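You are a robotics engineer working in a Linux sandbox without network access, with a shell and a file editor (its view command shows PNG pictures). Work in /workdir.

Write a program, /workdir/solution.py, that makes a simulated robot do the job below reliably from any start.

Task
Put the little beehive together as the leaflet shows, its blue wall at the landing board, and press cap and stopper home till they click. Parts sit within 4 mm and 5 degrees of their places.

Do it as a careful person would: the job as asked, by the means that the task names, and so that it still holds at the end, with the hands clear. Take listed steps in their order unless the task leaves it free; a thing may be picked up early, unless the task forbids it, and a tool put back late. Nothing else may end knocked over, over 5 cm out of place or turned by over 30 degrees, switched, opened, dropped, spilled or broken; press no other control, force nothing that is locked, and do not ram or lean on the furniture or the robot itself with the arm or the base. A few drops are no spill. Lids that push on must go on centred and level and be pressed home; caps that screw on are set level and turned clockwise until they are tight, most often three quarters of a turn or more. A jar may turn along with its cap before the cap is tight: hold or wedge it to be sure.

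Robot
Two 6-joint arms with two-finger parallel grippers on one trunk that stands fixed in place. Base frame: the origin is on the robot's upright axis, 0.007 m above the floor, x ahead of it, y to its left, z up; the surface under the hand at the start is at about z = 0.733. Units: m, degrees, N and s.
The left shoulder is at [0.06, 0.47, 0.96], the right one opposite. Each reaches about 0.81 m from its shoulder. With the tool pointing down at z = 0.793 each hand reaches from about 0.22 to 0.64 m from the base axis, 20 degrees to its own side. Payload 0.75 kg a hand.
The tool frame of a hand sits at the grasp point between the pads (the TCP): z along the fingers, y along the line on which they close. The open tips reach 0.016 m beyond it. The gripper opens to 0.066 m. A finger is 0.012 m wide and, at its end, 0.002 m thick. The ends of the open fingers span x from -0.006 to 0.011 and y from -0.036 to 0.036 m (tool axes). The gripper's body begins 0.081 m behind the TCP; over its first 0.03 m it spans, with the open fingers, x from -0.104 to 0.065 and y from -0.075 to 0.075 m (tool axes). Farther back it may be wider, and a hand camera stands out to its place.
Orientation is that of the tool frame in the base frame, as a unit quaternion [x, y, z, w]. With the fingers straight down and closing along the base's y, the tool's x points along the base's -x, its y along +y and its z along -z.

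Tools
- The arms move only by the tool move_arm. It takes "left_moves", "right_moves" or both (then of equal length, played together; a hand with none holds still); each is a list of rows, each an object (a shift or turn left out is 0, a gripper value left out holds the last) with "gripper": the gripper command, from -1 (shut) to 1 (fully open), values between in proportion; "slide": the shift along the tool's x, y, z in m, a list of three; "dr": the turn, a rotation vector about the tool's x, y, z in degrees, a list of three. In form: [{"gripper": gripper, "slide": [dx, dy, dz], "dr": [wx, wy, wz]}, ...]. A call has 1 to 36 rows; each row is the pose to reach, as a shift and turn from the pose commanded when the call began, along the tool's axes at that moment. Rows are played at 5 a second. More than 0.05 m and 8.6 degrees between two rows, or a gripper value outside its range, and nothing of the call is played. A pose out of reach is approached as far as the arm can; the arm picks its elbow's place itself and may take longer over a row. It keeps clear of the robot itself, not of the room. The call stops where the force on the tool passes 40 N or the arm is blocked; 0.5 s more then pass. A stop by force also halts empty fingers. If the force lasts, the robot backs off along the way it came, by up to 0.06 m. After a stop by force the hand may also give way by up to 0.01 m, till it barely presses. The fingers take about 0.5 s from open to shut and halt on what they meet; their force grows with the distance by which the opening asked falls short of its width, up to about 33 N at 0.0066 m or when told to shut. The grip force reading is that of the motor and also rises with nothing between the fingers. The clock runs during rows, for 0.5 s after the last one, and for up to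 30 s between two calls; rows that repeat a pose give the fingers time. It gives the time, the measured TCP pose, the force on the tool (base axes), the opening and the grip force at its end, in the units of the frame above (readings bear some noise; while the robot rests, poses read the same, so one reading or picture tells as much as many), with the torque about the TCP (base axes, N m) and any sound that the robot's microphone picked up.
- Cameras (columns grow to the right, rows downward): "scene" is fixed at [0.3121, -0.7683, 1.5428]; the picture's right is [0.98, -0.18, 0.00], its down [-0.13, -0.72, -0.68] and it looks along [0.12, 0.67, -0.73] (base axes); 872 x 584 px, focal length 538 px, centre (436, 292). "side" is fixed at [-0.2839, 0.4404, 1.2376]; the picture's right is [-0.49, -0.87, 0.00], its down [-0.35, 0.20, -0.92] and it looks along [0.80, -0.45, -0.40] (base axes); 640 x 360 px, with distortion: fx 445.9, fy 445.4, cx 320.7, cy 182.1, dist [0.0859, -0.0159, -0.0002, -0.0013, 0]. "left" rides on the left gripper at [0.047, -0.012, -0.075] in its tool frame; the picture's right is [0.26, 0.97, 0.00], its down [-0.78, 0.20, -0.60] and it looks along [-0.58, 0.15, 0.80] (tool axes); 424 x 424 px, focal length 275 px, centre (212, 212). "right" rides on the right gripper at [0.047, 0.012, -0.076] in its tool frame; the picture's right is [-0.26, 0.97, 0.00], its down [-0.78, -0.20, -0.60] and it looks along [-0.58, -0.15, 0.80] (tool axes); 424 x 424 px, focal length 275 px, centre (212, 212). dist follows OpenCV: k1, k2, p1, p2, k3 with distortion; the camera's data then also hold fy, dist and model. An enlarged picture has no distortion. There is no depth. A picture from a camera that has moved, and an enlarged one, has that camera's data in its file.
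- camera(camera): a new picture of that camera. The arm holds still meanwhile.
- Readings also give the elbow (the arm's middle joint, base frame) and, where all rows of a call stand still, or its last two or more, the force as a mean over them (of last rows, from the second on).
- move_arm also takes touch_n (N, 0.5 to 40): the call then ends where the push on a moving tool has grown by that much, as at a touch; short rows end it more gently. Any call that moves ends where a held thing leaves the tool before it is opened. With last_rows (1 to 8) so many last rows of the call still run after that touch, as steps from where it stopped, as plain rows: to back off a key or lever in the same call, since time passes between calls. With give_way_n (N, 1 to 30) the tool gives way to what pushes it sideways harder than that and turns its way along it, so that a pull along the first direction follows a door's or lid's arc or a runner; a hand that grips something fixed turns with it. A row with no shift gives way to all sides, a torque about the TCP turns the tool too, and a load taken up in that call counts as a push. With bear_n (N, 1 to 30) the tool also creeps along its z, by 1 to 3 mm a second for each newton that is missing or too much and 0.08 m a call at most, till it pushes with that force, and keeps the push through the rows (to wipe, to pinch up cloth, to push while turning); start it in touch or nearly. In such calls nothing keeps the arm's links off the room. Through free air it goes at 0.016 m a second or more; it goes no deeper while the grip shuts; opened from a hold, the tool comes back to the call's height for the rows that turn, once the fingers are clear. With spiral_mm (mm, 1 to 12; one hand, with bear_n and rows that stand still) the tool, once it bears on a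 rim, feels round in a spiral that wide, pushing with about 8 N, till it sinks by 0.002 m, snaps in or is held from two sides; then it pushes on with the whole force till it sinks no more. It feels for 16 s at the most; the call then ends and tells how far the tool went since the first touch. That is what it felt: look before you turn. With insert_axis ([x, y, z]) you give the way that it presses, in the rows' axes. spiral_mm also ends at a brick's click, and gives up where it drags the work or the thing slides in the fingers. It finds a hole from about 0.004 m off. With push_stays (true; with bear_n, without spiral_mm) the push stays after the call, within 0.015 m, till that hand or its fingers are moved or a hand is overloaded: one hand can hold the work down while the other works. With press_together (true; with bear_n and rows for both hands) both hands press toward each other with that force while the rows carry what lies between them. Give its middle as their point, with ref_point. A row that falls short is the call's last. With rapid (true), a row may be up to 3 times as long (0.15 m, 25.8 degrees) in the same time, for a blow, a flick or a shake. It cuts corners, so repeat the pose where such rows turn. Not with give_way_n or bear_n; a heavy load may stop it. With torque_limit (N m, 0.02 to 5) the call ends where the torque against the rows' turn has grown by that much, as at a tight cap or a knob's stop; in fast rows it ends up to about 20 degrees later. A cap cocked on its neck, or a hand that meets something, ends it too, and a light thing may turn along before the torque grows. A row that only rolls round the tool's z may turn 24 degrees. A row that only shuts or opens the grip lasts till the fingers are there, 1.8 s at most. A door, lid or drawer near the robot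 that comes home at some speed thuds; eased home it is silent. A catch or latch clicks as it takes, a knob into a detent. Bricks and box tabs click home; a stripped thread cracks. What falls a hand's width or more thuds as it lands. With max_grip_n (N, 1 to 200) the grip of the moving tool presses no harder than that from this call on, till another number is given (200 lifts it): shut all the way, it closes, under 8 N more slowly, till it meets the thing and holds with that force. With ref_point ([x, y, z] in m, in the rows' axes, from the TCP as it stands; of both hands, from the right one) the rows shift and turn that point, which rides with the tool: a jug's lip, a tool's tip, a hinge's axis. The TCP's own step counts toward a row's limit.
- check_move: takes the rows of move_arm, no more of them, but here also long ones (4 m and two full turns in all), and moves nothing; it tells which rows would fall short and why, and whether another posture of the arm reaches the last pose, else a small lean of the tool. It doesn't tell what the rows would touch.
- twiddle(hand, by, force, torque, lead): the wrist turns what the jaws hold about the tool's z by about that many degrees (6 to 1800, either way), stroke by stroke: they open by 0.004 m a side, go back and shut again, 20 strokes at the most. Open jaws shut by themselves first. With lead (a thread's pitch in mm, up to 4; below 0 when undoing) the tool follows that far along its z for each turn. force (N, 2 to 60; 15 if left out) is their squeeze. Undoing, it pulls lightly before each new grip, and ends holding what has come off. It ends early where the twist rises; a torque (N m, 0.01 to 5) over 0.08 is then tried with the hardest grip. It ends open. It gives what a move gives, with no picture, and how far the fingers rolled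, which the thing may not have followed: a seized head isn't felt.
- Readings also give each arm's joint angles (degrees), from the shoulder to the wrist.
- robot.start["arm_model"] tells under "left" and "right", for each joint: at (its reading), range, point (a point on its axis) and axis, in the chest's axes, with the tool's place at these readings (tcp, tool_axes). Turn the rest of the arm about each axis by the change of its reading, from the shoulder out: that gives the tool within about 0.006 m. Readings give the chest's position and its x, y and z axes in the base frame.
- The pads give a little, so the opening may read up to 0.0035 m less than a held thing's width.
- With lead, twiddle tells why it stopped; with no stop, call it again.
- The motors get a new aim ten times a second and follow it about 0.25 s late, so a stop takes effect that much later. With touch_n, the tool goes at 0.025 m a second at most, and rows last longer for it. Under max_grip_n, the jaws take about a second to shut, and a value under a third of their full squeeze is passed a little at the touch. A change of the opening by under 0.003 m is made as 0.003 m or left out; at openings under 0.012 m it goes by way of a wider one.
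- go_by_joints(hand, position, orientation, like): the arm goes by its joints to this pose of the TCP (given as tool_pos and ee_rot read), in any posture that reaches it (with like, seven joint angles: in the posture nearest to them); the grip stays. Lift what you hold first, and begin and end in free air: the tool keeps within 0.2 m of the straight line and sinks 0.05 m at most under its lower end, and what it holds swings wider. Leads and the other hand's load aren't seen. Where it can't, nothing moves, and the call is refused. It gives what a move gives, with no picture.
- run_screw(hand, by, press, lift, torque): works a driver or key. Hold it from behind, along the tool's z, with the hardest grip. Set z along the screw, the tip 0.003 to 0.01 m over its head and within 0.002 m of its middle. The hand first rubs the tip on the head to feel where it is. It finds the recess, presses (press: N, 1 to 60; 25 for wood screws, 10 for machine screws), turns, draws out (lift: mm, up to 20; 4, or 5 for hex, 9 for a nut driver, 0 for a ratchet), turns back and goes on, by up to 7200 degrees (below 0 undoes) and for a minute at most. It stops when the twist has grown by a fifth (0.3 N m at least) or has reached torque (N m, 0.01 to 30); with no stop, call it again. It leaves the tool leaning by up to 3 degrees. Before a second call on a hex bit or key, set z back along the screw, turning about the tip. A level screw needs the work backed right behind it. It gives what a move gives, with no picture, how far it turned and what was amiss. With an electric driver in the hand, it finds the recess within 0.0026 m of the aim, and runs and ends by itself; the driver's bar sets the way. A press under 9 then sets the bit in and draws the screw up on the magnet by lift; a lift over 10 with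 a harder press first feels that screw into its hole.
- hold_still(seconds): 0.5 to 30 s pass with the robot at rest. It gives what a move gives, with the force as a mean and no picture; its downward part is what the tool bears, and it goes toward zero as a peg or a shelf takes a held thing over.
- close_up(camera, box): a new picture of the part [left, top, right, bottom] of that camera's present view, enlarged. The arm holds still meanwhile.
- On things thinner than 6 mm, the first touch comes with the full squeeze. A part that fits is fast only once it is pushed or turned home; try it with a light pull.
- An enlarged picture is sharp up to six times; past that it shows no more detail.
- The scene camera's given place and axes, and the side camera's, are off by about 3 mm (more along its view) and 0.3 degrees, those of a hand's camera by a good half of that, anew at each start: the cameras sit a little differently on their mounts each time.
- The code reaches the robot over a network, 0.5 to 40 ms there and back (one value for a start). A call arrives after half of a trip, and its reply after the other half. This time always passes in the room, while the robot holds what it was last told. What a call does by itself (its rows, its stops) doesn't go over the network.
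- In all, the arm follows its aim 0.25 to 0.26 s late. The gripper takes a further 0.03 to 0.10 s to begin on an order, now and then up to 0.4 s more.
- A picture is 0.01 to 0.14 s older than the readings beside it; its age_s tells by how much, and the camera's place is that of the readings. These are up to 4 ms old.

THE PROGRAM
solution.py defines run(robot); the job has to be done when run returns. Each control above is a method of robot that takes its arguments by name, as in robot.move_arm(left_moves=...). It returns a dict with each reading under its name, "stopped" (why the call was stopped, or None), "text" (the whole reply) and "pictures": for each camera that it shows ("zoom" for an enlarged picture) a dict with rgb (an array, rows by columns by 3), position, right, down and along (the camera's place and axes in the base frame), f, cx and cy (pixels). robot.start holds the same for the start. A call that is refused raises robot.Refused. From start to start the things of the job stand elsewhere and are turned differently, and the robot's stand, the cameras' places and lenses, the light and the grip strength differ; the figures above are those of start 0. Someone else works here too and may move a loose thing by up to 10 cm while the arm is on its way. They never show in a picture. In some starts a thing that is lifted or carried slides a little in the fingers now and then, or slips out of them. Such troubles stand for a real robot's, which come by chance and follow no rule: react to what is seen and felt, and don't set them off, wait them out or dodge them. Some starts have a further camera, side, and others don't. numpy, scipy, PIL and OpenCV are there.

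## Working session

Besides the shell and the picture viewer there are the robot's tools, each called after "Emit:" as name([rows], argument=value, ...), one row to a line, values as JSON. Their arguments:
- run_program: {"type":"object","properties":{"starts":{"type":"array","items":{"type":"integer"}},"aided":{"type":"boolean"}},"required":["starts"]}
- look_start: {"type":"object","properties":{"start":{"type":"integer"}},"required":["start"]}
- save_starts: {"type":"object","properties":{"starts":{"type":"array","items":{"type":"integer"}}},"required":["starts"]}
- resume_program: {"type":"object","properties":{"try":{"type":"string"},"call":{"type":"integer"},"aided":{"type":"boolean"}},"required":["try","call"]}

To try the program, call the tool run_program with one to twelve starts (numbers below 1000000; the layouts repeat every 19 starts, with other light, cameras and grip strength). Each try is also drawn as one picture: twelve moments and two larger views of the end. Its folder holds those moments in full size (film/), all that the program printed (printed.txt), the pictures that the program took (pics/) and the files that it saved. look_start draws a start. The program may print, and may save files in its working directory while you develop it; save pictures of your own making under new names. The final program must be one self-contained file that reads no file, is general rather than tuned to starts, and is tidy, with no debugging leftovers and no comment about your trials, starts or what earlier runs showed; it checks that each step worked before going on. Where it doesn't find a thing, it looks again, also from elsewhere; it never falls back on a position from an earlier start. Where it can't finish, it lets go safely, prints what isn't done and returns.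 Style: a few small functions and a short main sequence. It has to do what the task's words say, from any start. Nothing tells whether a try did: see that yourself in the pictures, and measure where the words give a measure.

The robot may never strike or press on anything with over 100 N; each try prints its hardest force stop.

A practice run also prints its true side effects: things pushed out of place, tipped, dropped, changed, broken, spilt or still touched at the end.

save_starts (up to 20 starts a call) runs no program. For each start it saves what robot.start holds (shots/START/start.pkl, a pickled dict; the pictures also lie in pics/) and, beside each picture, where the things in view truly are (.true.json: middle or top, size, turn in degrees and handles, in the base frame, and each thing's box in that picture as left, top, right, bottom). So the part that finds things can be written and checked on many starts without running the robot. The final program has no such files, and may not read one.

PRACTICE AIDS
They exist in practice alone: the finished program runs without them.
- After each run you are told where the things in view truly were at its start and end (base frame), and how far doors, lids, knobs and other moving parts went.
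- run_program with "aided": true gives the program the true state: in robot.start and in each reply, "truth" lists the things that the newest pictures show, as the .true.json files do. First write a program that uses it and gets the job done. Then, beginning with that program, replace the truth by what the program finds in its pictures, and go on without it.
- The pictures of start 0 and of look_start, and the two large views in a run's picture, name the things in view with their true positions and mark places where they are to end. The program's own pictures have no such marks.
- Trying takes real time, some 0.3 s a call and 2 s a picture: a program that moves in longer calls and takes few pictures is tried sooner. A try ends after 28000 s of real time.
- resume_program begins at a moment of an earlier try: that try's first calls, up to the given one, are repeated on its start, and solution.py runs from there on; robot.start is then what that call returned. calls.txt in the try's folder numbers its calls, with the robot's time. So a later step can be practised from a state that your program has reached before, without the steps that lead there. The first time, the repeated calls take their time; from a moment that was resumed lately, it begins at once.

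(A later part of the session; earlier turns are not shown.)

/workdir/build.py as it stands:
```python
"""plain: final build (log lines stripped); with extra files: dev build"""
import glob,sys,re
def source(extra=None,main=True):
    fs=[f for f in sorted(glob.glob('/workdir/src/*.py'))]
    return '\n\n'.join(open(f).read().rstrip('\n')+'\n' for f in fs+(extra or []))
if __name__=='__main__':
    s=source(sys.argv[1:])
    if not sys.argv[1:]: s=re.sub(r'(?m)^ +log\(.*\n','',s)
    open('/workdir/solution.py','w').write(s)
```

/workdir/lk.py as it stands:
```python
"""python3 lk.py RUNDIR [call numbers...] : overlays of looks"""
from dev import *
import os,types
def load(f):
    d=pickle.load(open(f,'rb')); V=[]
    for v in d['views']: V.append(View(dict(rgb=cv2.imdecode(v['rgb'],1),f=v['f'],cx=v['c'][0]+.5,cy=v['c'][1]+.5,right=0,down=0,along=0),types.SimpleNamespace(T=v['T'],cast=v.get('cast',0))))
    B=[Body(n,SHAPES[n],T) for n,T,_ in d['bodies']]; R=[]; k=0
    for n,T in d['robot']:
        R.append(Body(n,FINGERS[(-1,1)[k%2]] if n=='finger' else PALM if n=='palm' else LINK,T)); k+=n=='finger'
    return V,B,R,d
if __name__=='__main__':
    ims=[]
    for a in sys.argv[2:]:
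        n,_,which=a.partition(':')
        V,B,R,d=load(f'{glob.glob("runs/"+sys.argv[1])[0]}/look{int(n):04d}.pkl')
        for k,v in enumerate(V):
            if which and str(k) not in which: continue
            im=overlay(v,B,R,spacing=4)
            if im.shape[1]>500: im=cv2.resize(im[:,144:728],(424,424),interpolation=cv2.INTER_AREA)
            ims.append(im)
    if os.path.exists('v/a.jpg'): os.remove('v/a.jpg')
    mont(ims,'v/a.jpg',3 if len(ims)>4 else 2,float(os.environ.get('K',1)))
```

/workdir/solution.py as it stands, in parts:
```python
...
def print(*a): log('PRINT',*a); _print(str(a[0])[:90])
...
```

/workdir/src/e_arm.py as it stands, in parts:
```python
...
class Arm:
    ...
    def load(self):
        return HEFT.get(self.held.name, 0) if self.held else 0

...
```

Emit:
run_program(starts=[203,207], aided=true)

```text
start 203: the program ran to its end; ended at 526 s after 445 calls; force stops 0; side effects: none; picture: runs/071_start203/film.png
truly, at the start (base frame, m): hive floor middle [0.608, -0.1, 0.802], turned 110.0 degrees; blue front wall middle [0.566, 0.188, 0.793], turned -84.0 degrees; white back wall middle [0.616, 0.193, 0.793], turned -84.0 degrees; end wall middle [0.521, 0.183, 0.793], turned -84.0 degrees; end wall middle [0.479, 0.178, 0.793], turned -84.0 degrees; yellow entrance slide middle [0.434, -0.065, 0.738], turned -170.0 degrees; green vent slide middle [0.36, -0.264, 0.738], turned 95.0 degrees; comb frame middle [0.353, 0.257, 0.783], turned -82.0 degrees; comb frame middle [0.359, 0.213, 0.783], turned -82.0 degrees; comb frame middle [0.366, 0.17, 0.783], turned -82.0 degrees; comb frame middle [0.372, 0.126, 0.783], turned -82.0 degrees; black feeder middle [0.378, 0.364, 0.777], turned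 147.0 degrees; sugar slab middle [0.385, 0.034, 0.779], turned -82.0 degrees; crown board middle [0.432, -0.435, 0.746], turned -96.0 degrees; queen cage middle [0.598, -0.31, 0.77], turned -78.0 degrees; hive roof middle [0.646, -0.494, 0.769], turned 95.0 degrees
truly, at the end (base frame, m): hive floor middle [0.608, -0.1, 0.802], turned 110.0 degrees; blue front wall middle [0.567, 0.187, 0.793], turned -84.0 degrees; white back wall middle [0.616, 0.193, 0.793], turned -84.0 degrees; end wall middle [0.52, 0.183, 0.793], turned -84.0 degrees; end wall middle [0.524, 0.327, 0.753], turned 38.0 degrees; yellow entrance slide middle [0.434, -0.065, 0.738], turned -170.0 degrees; green vent slide middle [0.36, -0.264, 0.738], turned 95.0 degrees; comb frame middle [0.353, 0.257, 0.783], turned -82.0 degrees; comb frame middle [0.359, 0.213, 0.783], turned -82.0 degrees; comb frame middle [0.366, 0.17, 0.783], turned -82.0 degrees; comb frame middle [0.372, 0.126, 0.783], turned -82.0 degrees; black feeder middle [0.378, 0.364, 0.777], turned 147.0 degrees; sugar slab middle [0.785, 0.406, 0.742], turned 58.0 degrees; crown board middle [0.432, -0.435, 0.746], turned -96.0 degrees; queen cage middle [0.598, -0.31, 0.77], turned -78.0 degrees; hive roof middle [0.646, -0.494, 0.769], turned 95.0 degrees

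start 207: the program ran to its end; ended at 971 s after 822 calls; force stops 4, the hardest at 63 N; side effects: none; picture: runs/071_start207/film.png
truly, at the start (base frame, m): hive floor middle [0.569, -0.061, 0.817], turned 96.0 degrees; blue front wall middle [0.583, 0.246, 0.808], turned -106.0 degrees; white back wall middle [0.631, 0.232, 0.808], turned -106.0 degrees; end wall middle [0.539, 0.259, 0.808], turned -106.0 degrees; end wall middle [0.498, 0.27, 0.808], turned -106.0 degrees; yellow entrance slide middle [0.324, 0.1, 0.753], turned 98.0 degrees; green vent slide middle [0.437, -0.109, 0.753], turned 15.0 degrees; comb frame middle [0.35, 0.39, 0.798], turned -90.0 degrees; comb frame middle [0.35, 0.346, 0.798], turned -90.0 degrees; comb frame middle [0.35, 0.302, 0.798], turned -90.0 degrees; comb frame middle [0.351, 0.258, 0.798], turned -90.0 degrees; black feeder middle [0.351, 0.211, 0.798], turned -90.0 degrees; sugar slab middle [0.351, 0.165, 0.794], turned -90.0 degrees; crown board middle [0.47, -0.367, 0.761], turned -92.0 degrees; queen cage middle [0.364, -0.115, 0.791], turned -87.0 degrees; hive roof middle [0.68, -0.37, 0.784], turned -177.0 degrees
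truly, at the end (base frame, m): hive floor middle [0.569, -0.061, 0.817], turned 96.0 degrees; blue front wall middle [0.558, 0.252, 0.808], turned -94.0 degrees; white back wall middle [0.608, 0.249, 0.808], turned -94.0 degrees; end wall middle [0.512, 0.256, 0.808], turned -94.0 degrees; end wall middle [0.354, 0.507, 0.755], turned -20.0 degrees; yellow entrance slide middle [0.324, 0.1, 0.753], turned 98.0 degrees; green vent slide middle [0.437, -0.109, 0.753], turned 15.0 degrees; comb frame middle [0.35, 0.39, 0.798], turned -90.0 degrees; comb frame middle [0.35, 0.346, 0.798], turned -90.0 degrees; comb frame middle [0.35, 0.302, 0.798], turned -90.0 degrees; comb frame middle [0.351, 0.258, 0.798], turned -90.0 degrees; black feeder middle [0.351, 0.211, 0.798], turned -90.0 degrees; sugar slab middle [0.498, 0.424, 0.757], turned -2.0 degrees; crown board middle [0.47, -0.367, 0.761], turned -92.0 degrees; queen cage middle [0.364, -0.115, 0.791], turned -87.0 degrees; hive roof middle [0.68, -0.37, 0.784], turned -177.0 degrees
stopped in row 4 (left hand): the force on the tool passed its limit at 63 N (the readings
stopped in row 4 (left hand): the force on the tool passed its limit at 40 N (the readings
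stopped in row 3 (left hand): the force on the tool passed its limit at 54 N (the readings
stopped in row 3 (left hand): the force on the tool passed its limit at 40 N (the readings
```

```bash
cd /workdir && grep -h "TRIAL\|PRINT\|hauled" runs/071_*/log.txt | cut -c1-200; python3 - <<'E'
import pickle,numpy as np
from PIL import Image
L=[i for r in (203,207) for i in pickle.load(open(f'/workdir/runs/071_start{r}/ims.pkl','rb')) if i.shape[1]>400]
W=max(i.shape[1] for i in L); Image.fromarray(np.vstack([np.pad(i,((0,0),(0,W-i.shape[1]),(0,0))) for i in L[:7]])).save('/workdir/v/a.jpg')
E
```

```text
[151 202]    hauled [ 0.5 -0.3  0. ] read [-2.1  0.3  1.7] gap 44.0 short [-2.8 -1.5 -2.   0.1  0.5 -0.2]
[154 203] TRIAL slab lean 32 slide 55 chamfer False sway -12 [7, 7, 7, 7, 7] shut 0.0 0.0 [7]
[177 235]    hauled [ 0.5 -0.3  0. ] read [-9.5  0.3  4.2] gap 43.7 short [-0.9 -0.3 -1.2  0.6 -0.2 -0.2]
[180 236] TRIAL slab lean 48 slide 15 chamfer False sway -12 [7] shut 0.0 0.0 [7]
[211 270]    hauled [ 0.5 -0.4  0. ] read [-6.1  0.1  2.3] gap 44.0 short [-1.1 -2.1 -1.3 -0.   0.1  0.1]
[214 272] TRIAL slab lean 42 slide 35 chamfer False sway -12 [7, 7, 7, 7, 7] shut 0.0 0.0 [7]
[238 305]    hauled [  1.    3.  -10.5] read [-9.  -4.1 16. ] gap 0.0 short [ 0.1  7.2  0.6  0.4 -0.3  0. ]
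[269 335]    hauled [ 0.5 -0.4  0. ] read [-10.5  -0.3   3.7] gap 44.0 short [ 0.6  2.7 -2.2  0.4  0.2  0.2]
[272 336] TRIAL slab lean 48 slide 35 chamfer False sway 12 [7, 7, 7, 7, 7] shut 0.0 0.0 [7]
[305 370]    hauled [ 0.5 -0.4  0. ] read [-7.3  2.5  2.7] gap 43.7 short [-0.4  1.3  0.4 -0.1 -0.1 -0.1]
[308 372] TRIAL slab lean 42 slide 35 chamfer False sway 36 [7, 7, 7, 7, 7] shut 0.0 0.0 [7]
[338 400]    hauled [0.3 0.5 0. ] read [-11.4   1.4   3.2] gap 44.0 short [-0.7 -4.6  2.2  0.6 -0.1 -1. ]
[341 402] TRIAL slab lean 32 slide 15 chamfer True sway -36 [7, 7, 7, 7, 7] shut 0.0 0.0 [7]
[364 430]    hauled [ -2.5   1.9 -10.5] read [ 7.1 -0.9  3.7] gap 0.0 short [ 3.6 -2.5  0.2 -0.2 -0.4  0.2]
[385 454]    hauled [0.4 0.5 0. ] read [-12.1   2.    4.1] gap 43.7 short [ 1.7 -4.5  2.3 -0.3 -0.4 -0.4]
[388 455] TRIAL slab lean 42 slide 35 chamfer True sway -36 [7] shut 0.0 0.0 [7]
[109 140]    hauled [-4.8 -0.7 -0.6] read [12.6 -0.2  1. ] gap 8.9 short [-0.6 -7.7 -2.2 -0.3 -0.3  0.2]
[184 286]    hauled [-1.7  2.3 -9.4] read [ 7.2 -2.1  5.3] gap 0.0 short [ 1.   2.8  0.4  0.1 -0.4  0.3]
[204 311]    hauled [-0.6  0.2  0. ] read [ 6.2  0.7 -3.5] gap 55.9 short [ 2.2  0.4  3.  -0.  -0.4  0.4]
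[207 313] TRIAL end wall lean 22 slide 15 chamfer False sway 1 [6] shut 0.0 0.0 [6]
[239 345]    hauled [-0.2 -0.6  0. ] read [ 9.2  4.6 -3.5] gap 43.7 short [ 2.4  0.8  1.7  0.3 -0.1  0.1]
[242 346] TRIAL end wall lean 42 slide 15 chamfer True sway -12 [6, 6, 6, 6, 6] shut 0.0 0.0 [6]
[272 373]    hauled [-0.6  0.2 -0. ] read [ 4.3  0.6 -2.9] gap 44.0 short [ 4.2 -0.4  3.4  0.3 -0.5  0.2]
[275 375] TRIAL end wall lean 42 slide 35 chamfer False sway 12 [6, 6, 6, 6, 6] shut 0.0 0.0 [6]
[310 409]    hauled [-0.6  0.2  0. ] read [ 8.2  0.9 -2.1] gap 43.7 short [ 2.5 -0.6  0.8  0.1 -0.4  0.1]
[313 410] TRIAL end wall lean 32 slide 55 chamfer False sway 0 [6, 6, 6, 6, 6, 6, 6] shut 0.0 0.0 [6]
[343 439]    hauled [-0.6  0.2  0. ] read [ 7.8  1.5 -4.4] gap 44.0 short [ 0.8 -0.5  0.5  0.3 -0.4  0.3]
[346 441] TRIAL end wall lean 42 slide 35 chamfer False sway 12 [6, 6, 6, 6, 6] shut 0.0 0.0 [6]
[367 464] PRINT stopped in row 4 (left hand): the force on the tool passed its limit at 63 N (the readings are from after the stop); the commanded pose is now the measured one
[402 505]    hauled [-0.2 -0.6 -0. ] read [ 6.3  1.2 -1.7] gap 56.4 short [ 0.4 -0.7 -0.4 -0.1 -0.2 -0.2]
[405 506] TRIAL end wall lean 22 slide 35 chamfer True sway -0 [6, 6, 6, 6, 6, 6, 6] shut 0.0 0.0 [6]
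[427 533]    hauled [-0.2 -0.6 -0. ] read [ 1.7  1.1 -2.3] gap 43.7 short [-0.   1.1 -1.9 -0.1  0.2 -0.2]
[430 534] TRIAL end wall lean 42 slide 15 chamfer True sway -12 [6] shut 0.0 0.0 [6]
[451 558] PRINT stopped in row 4 (left hand): the force on the tool passed its limit at 40 N (the readings are from after the stop); the commanded pose is now the measured one
[472 587] PRINT stopped in row 3 (left hand): the force on the tool passed its limit at 54 N (the readings are from after the stop); the commanded pose is now the measured one
[493 618] PRINT stopped in row 3 (left hand): the force on the tool passed its limit at 40 N (the readings are from after the stop); the commanded pose is now the measured one
[564 717]    hauled [-0.5  0.3 -0. ] read [ 9.7 -0.4 -2.9] gap 55.9 short [ 0.2 -0.1 -3.4 -0.   0.5 -0.1]
[567 719] TRIAL slab lean 22 slide 55 chamfer False sway 12 [8, 8, 8, 8, 8, 6, 8, 6, 8] shut 0.0 0.0 [6, 8]
[589 749]    hauled [ 0.5 -0.3  0. ] read [-6.1 -1.   2.6] gap 44.0 short [ 1.5  0.2  0.7  0.2 -0.4 -0.5]
[592 750] TRIAL slab lean 42 slide 15 chamfer False sway -12 [8] shut 0.0 0.0 [8]
[614 777]    hauled [-0.5  0.3 -0. ] read [11.9 -0.8 -1.9] gap 55.9 short [ 0.8  0.  -3.1 -0.2  0.1 -0.3]
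[617 778] TRIAL slab lean 22 slide 15 chamfer False sway 12 [8] shut 0.0 0.0 [8]
[648 810]    hauled [-0.5  0.3 -0. ] read [ 8.9 -0.2 -2.7] gap 55.9 short [-1.8  0.  -4.4 -0.   0.3 -0. ]
[651 812] TRIAL slab lean 22 slide 15 chamfer False sway 12 [8, 8, 8, 8, 8] shut 0.0 0.0 [8]
[682 841]    hauled [ 0.5 -0.3  0. ] read [-7.  -1.7  2.4] gap 43.7 short [-0.3  1.2 -0.4  0.1 -0.1 -0.2]
[685 843] TRIAL slab lean 32 slide 15 chamfer False sway -12 [8, 8, 8, 8, 8] shut 0.0 0.0 [8]
[718 875]    hauled [-0.5  0.3 -0. ] read [ 9.8  0.5 -3.2] gap 55.9 short [ 0.5 -0.2 -3.1  0.1  0.3 -0.4]
[721 877] TRIAL slab lean 22 slide 55 chamfer False sway 12 [8, 8, 8, 8, 6, 8, 6, 8] shut 0.0 0.0 [6, 8]
[744 906]    hauled [ 0.5 -0.3 -0. ] read [-5.8 -0.7  1.7] gap 44.0 short [-0.4  1.1  0.2 -0.1  0.   0. ]
[747 908] TRIAL slab lean 48 slide 15 chamfer False sway -0 [8] shut 0.0 0.0 [8]
[780 944]    hauled [ 0.5 -0.3 -0. ] read [-2.8 -1.   2.2] gap 43.7 short [-3.5 -1.4 -1.5 -0.4  0.7  0.4]
[783 945] TRIAL slab lean 42 slide 15 chamfer False sway -12 [8, 8, 8, 8, 8] shut 0.0 0.0 [8]
[806 976]    hauled [-0.5  0.3 -0. ] read [10.7  0.5 -3.2] gap 55.9 short [-1.8  1.2 -3.8 -0.1  0.5 -0.1]
[809 978] TRIAL slab lean 22 slide 35 chamfer False sway 12 [8] shut 0.0 0.0 [8]
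```

View /workdir/v/a.jpg

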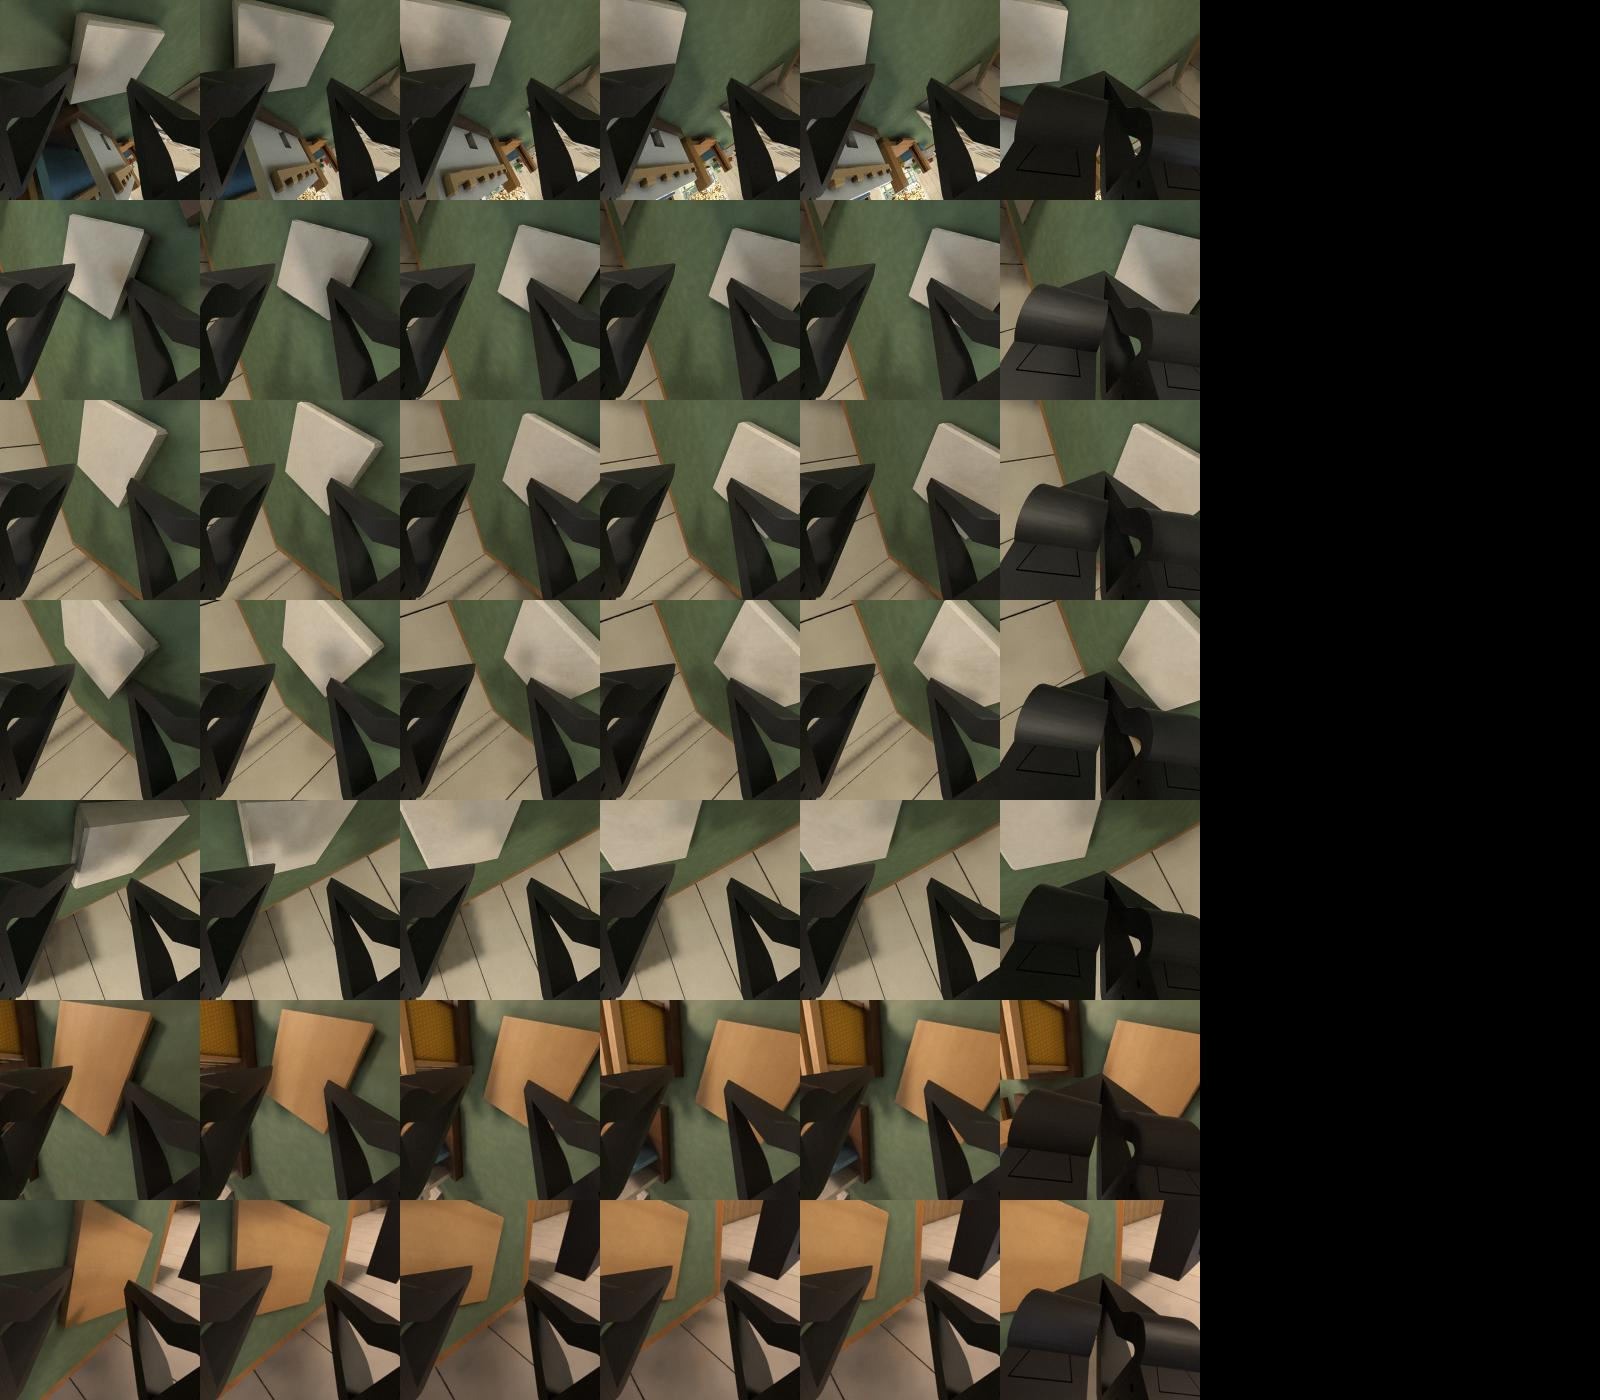

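```bash
cd /workdir && awk '{n=substr($1,2)+0} n>=345 && n<=372 || n>=432 && n<=456' runs/071_start207/log.txt | cut -c1-200; python3 lk.py 071_start207 365:012 449:012 470:012 2>&1 | tail -3
```

```text
[346 441] TRIAL end wall lean 42 slide 35 chamfer False sway 12 [6, 6, 6, 6, 6] shut 0.0 0.0 [6]
[355 450] look end wall 0.58/530 moved [-15.    6.2  -0.2  -0.2   0.2   1.1] 4 views all 0.50 cpu 1.0
[358 452] look end wall 0.61/657 moved [ 0.1 -0.2  0.2  0.2 -0.  -0. ] 3 views all 0.62 cpu 0.4
[364 462] look end wall 0.58/889 moved [ 0.3 -0.1 -0.1 -0.  -0.1  0. ] 4 views all 0.61 cpu 0.4
[366 463] settle left 0 calls miss 0.35 [-0.2  0.5 -0.3  0.3  0.2  0.2]
[367 464] move_arm ['stopped in row 4 (left hand): the force on the tool passed its limit at 63 N (the readings are from after the stop); the commanded pose is now the measured one']
[367 464] PRINT stopped in row 4 (left hand): the force on the tool passed its limit at 63 N (the readings are from after the stop); the commanded pose is now the measured one
[367 464] RECOVER
[439 544] look end wall 0.57/492 moved [-2.8 -8.7 -0.5 -0.4  0.2 -0.5] 4 views all 0.47 cpu 1.0
[442 546] look end wall 0.60/723 moved [ 0.2 -0.1  0.8  0.4 -0.2 -0.1] 3 views all 0.61 cpu 0.4
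[448 555] look end wall 0.55/844 moved [ 0.1  0.1 -0.1 -0.  -0.1  0. ] 4 views all 0.59 cpu 0.5
[450 557] settle left 0 calls miss 0.32 [ 0.6  0.8  0.1 -0.1  0.1  0.1]
[451 558] move_arm ['stopped in row 4 (left hand): the force on the tool passed its limit at 40 N (the readings are from after the stop); the commanded pose is now the measured one']
[451 558] PRINT stopped in row 4 (left hand): the force on the tool passed its limit at 40 N (the readings are from after the stop); the commanded pose is now the measured one
[451 558] RECOVER
    d=pickle.load(open(f,'rb')); V=[]
                  ~~~~^^^^^^^^
FileNotFoundError: [Errno 2] No such file or directory: 'runs/071_start207/look0365.pkl'
```

View /workdir/v/a.jpg

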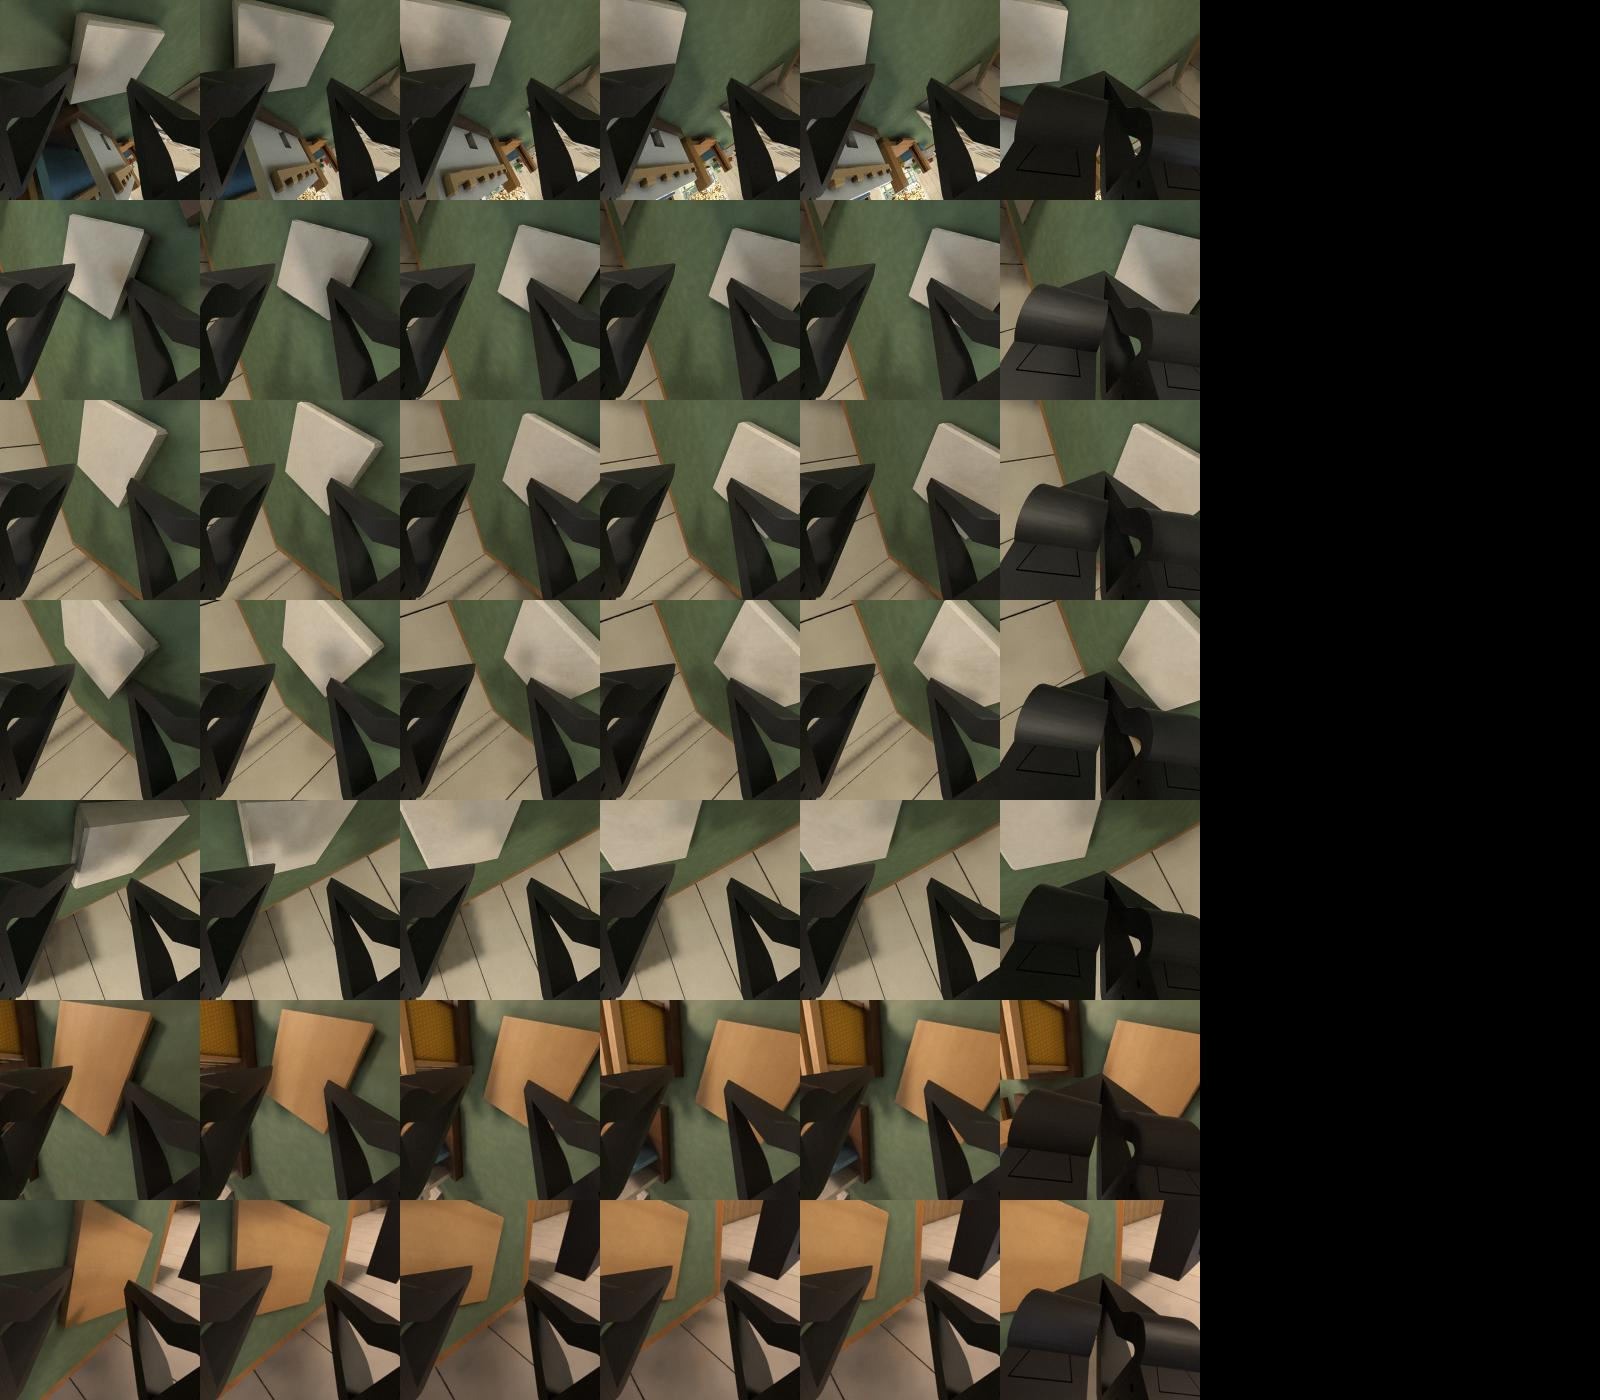

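```bash
cd /workdir && diff -r src old/src_ctx18b | head -40; ls src; wc -l src/*.py
```

```text
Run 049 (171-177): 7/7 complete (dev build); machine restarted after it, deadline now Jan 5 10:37
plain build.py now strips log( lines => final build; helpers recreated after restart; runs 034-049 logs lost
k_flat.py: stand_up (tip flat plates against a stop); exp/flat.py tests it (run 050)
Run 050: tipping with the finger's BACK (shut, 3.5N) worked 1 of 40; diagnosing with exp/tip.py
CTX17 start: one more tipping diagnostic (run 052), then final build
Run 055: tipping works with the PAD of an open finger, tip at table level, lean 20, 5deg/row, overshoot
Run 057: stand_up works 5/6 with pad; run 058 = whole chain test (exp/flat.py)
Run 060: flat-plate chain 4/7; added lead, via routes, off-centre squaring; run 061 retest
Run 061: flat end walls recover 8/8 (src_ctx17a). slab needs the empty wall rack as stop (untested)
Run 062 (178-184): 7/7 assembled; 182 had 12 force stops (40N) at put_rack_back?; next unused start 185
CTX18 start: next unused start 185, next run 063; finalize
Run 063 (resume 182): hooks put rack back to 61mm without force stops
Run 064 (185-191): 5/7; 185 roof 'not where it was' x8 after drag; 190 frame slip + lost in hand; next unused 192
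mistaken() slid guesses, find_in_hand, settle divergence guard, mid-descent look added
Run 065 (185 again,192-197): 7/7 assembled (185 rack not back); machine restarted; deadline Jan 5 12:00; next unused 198
Run 066 failed to run (simulator), 068 (198) ok; next unused 199
Run 069 (185,192,195 again,199-201): 6/6 assembled; 185,201 rack not back; next unused 202
CTX19 start: next unused 202, next run 070; decide on rack homing then final build
rack homing by last wall reverted (185 has no usable handle); final build runs from 202
Run 070 (202-207, FINAL build = src_ctx18b): 5/6; 206 slab fell flat + cage on the floor; next unused 208
idea: scoop flat plates without a stop (pad under chamfer, push on, shut) -> exp/scoop.py
Run 071: scoop without a stop fails 0/23 (dropped)
diff -r src/k_flat.py old/src_ctx18b/k_flat.py
88,90c88,90
<         hands = [pose(rotation=self.rims[0, :3, :3]) @ turn("z", yaw) @ turn("y", 180 - lean) @ shift(z=-abs(sway) / 16)
<                  @ turn("x", sway) @ turn("z", 90 * s) @ shift(y=29 * s) @ shift(*-PINCH)
<                  for yaw, lean, sway, s in itertools.product((-12, 0, 12), (18, 24, 30, 36), range(-48, 49, 12), (-1, 1))]
---
>         hands = [pose(rotation=self.rims[0, :3, :3]) @ turn("z", yaw) @ turn("y", 180 - lean) @ turn("x", sway) @ turn("z", 90 * s)
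>                  @ shift(y=29 * s) @ shift(*-PINCH)
>                  for yaw, lean, sway, s in itertools.product((-12, 0, 12), (18, 24), (-12, 0, 12), (-1, 1))]
a_geometry.py
b_parts.py
c_vision.py
d_kinematics.py
e_arm.py
f_bench.py
g_ways.py
h_finding.py
i_grasps.py
j_handling.py
k_dragging.py
k_flat.py
l_main.py
   189 src/a_geometry.py
   124 src/b_parts.py
   226 src/c_vision.py
   139 src/d_kinematics.py
   229 src/e_arm.py
   239 src/f_bench.py
    81 src/g_ways.py
   392 src/h_finding.py
   247 src/i_grasps.py
   296 src/j_handling.py
   475 src/k_dragging.py
   144 src/k_flat.py
    82 src/l_main.py
  2863 total
```

```bash
cd /workdir && mkdir -p old/src_ctx19 && cp src/*.py old/src_ctx19/ && cp old/src_ctx18b/*.py src/ && python3 build.py && cmp solution.py old/final_070.py && echo same; python3 -c "print([(s, s%19) for s in range(208,228)])"
```

```text
same
[(208, 18), (209, 0), (210, 1), (211, 2), (212, 3), (213, 4), (214, 5), (215, 6), (216, 7), (217, 8), (218, 9), (219, 10), (220, 11), (221, 12), (222, 13), (223, 14), (224, 15), (225, 16), (226, 17), (227, 18)]
```

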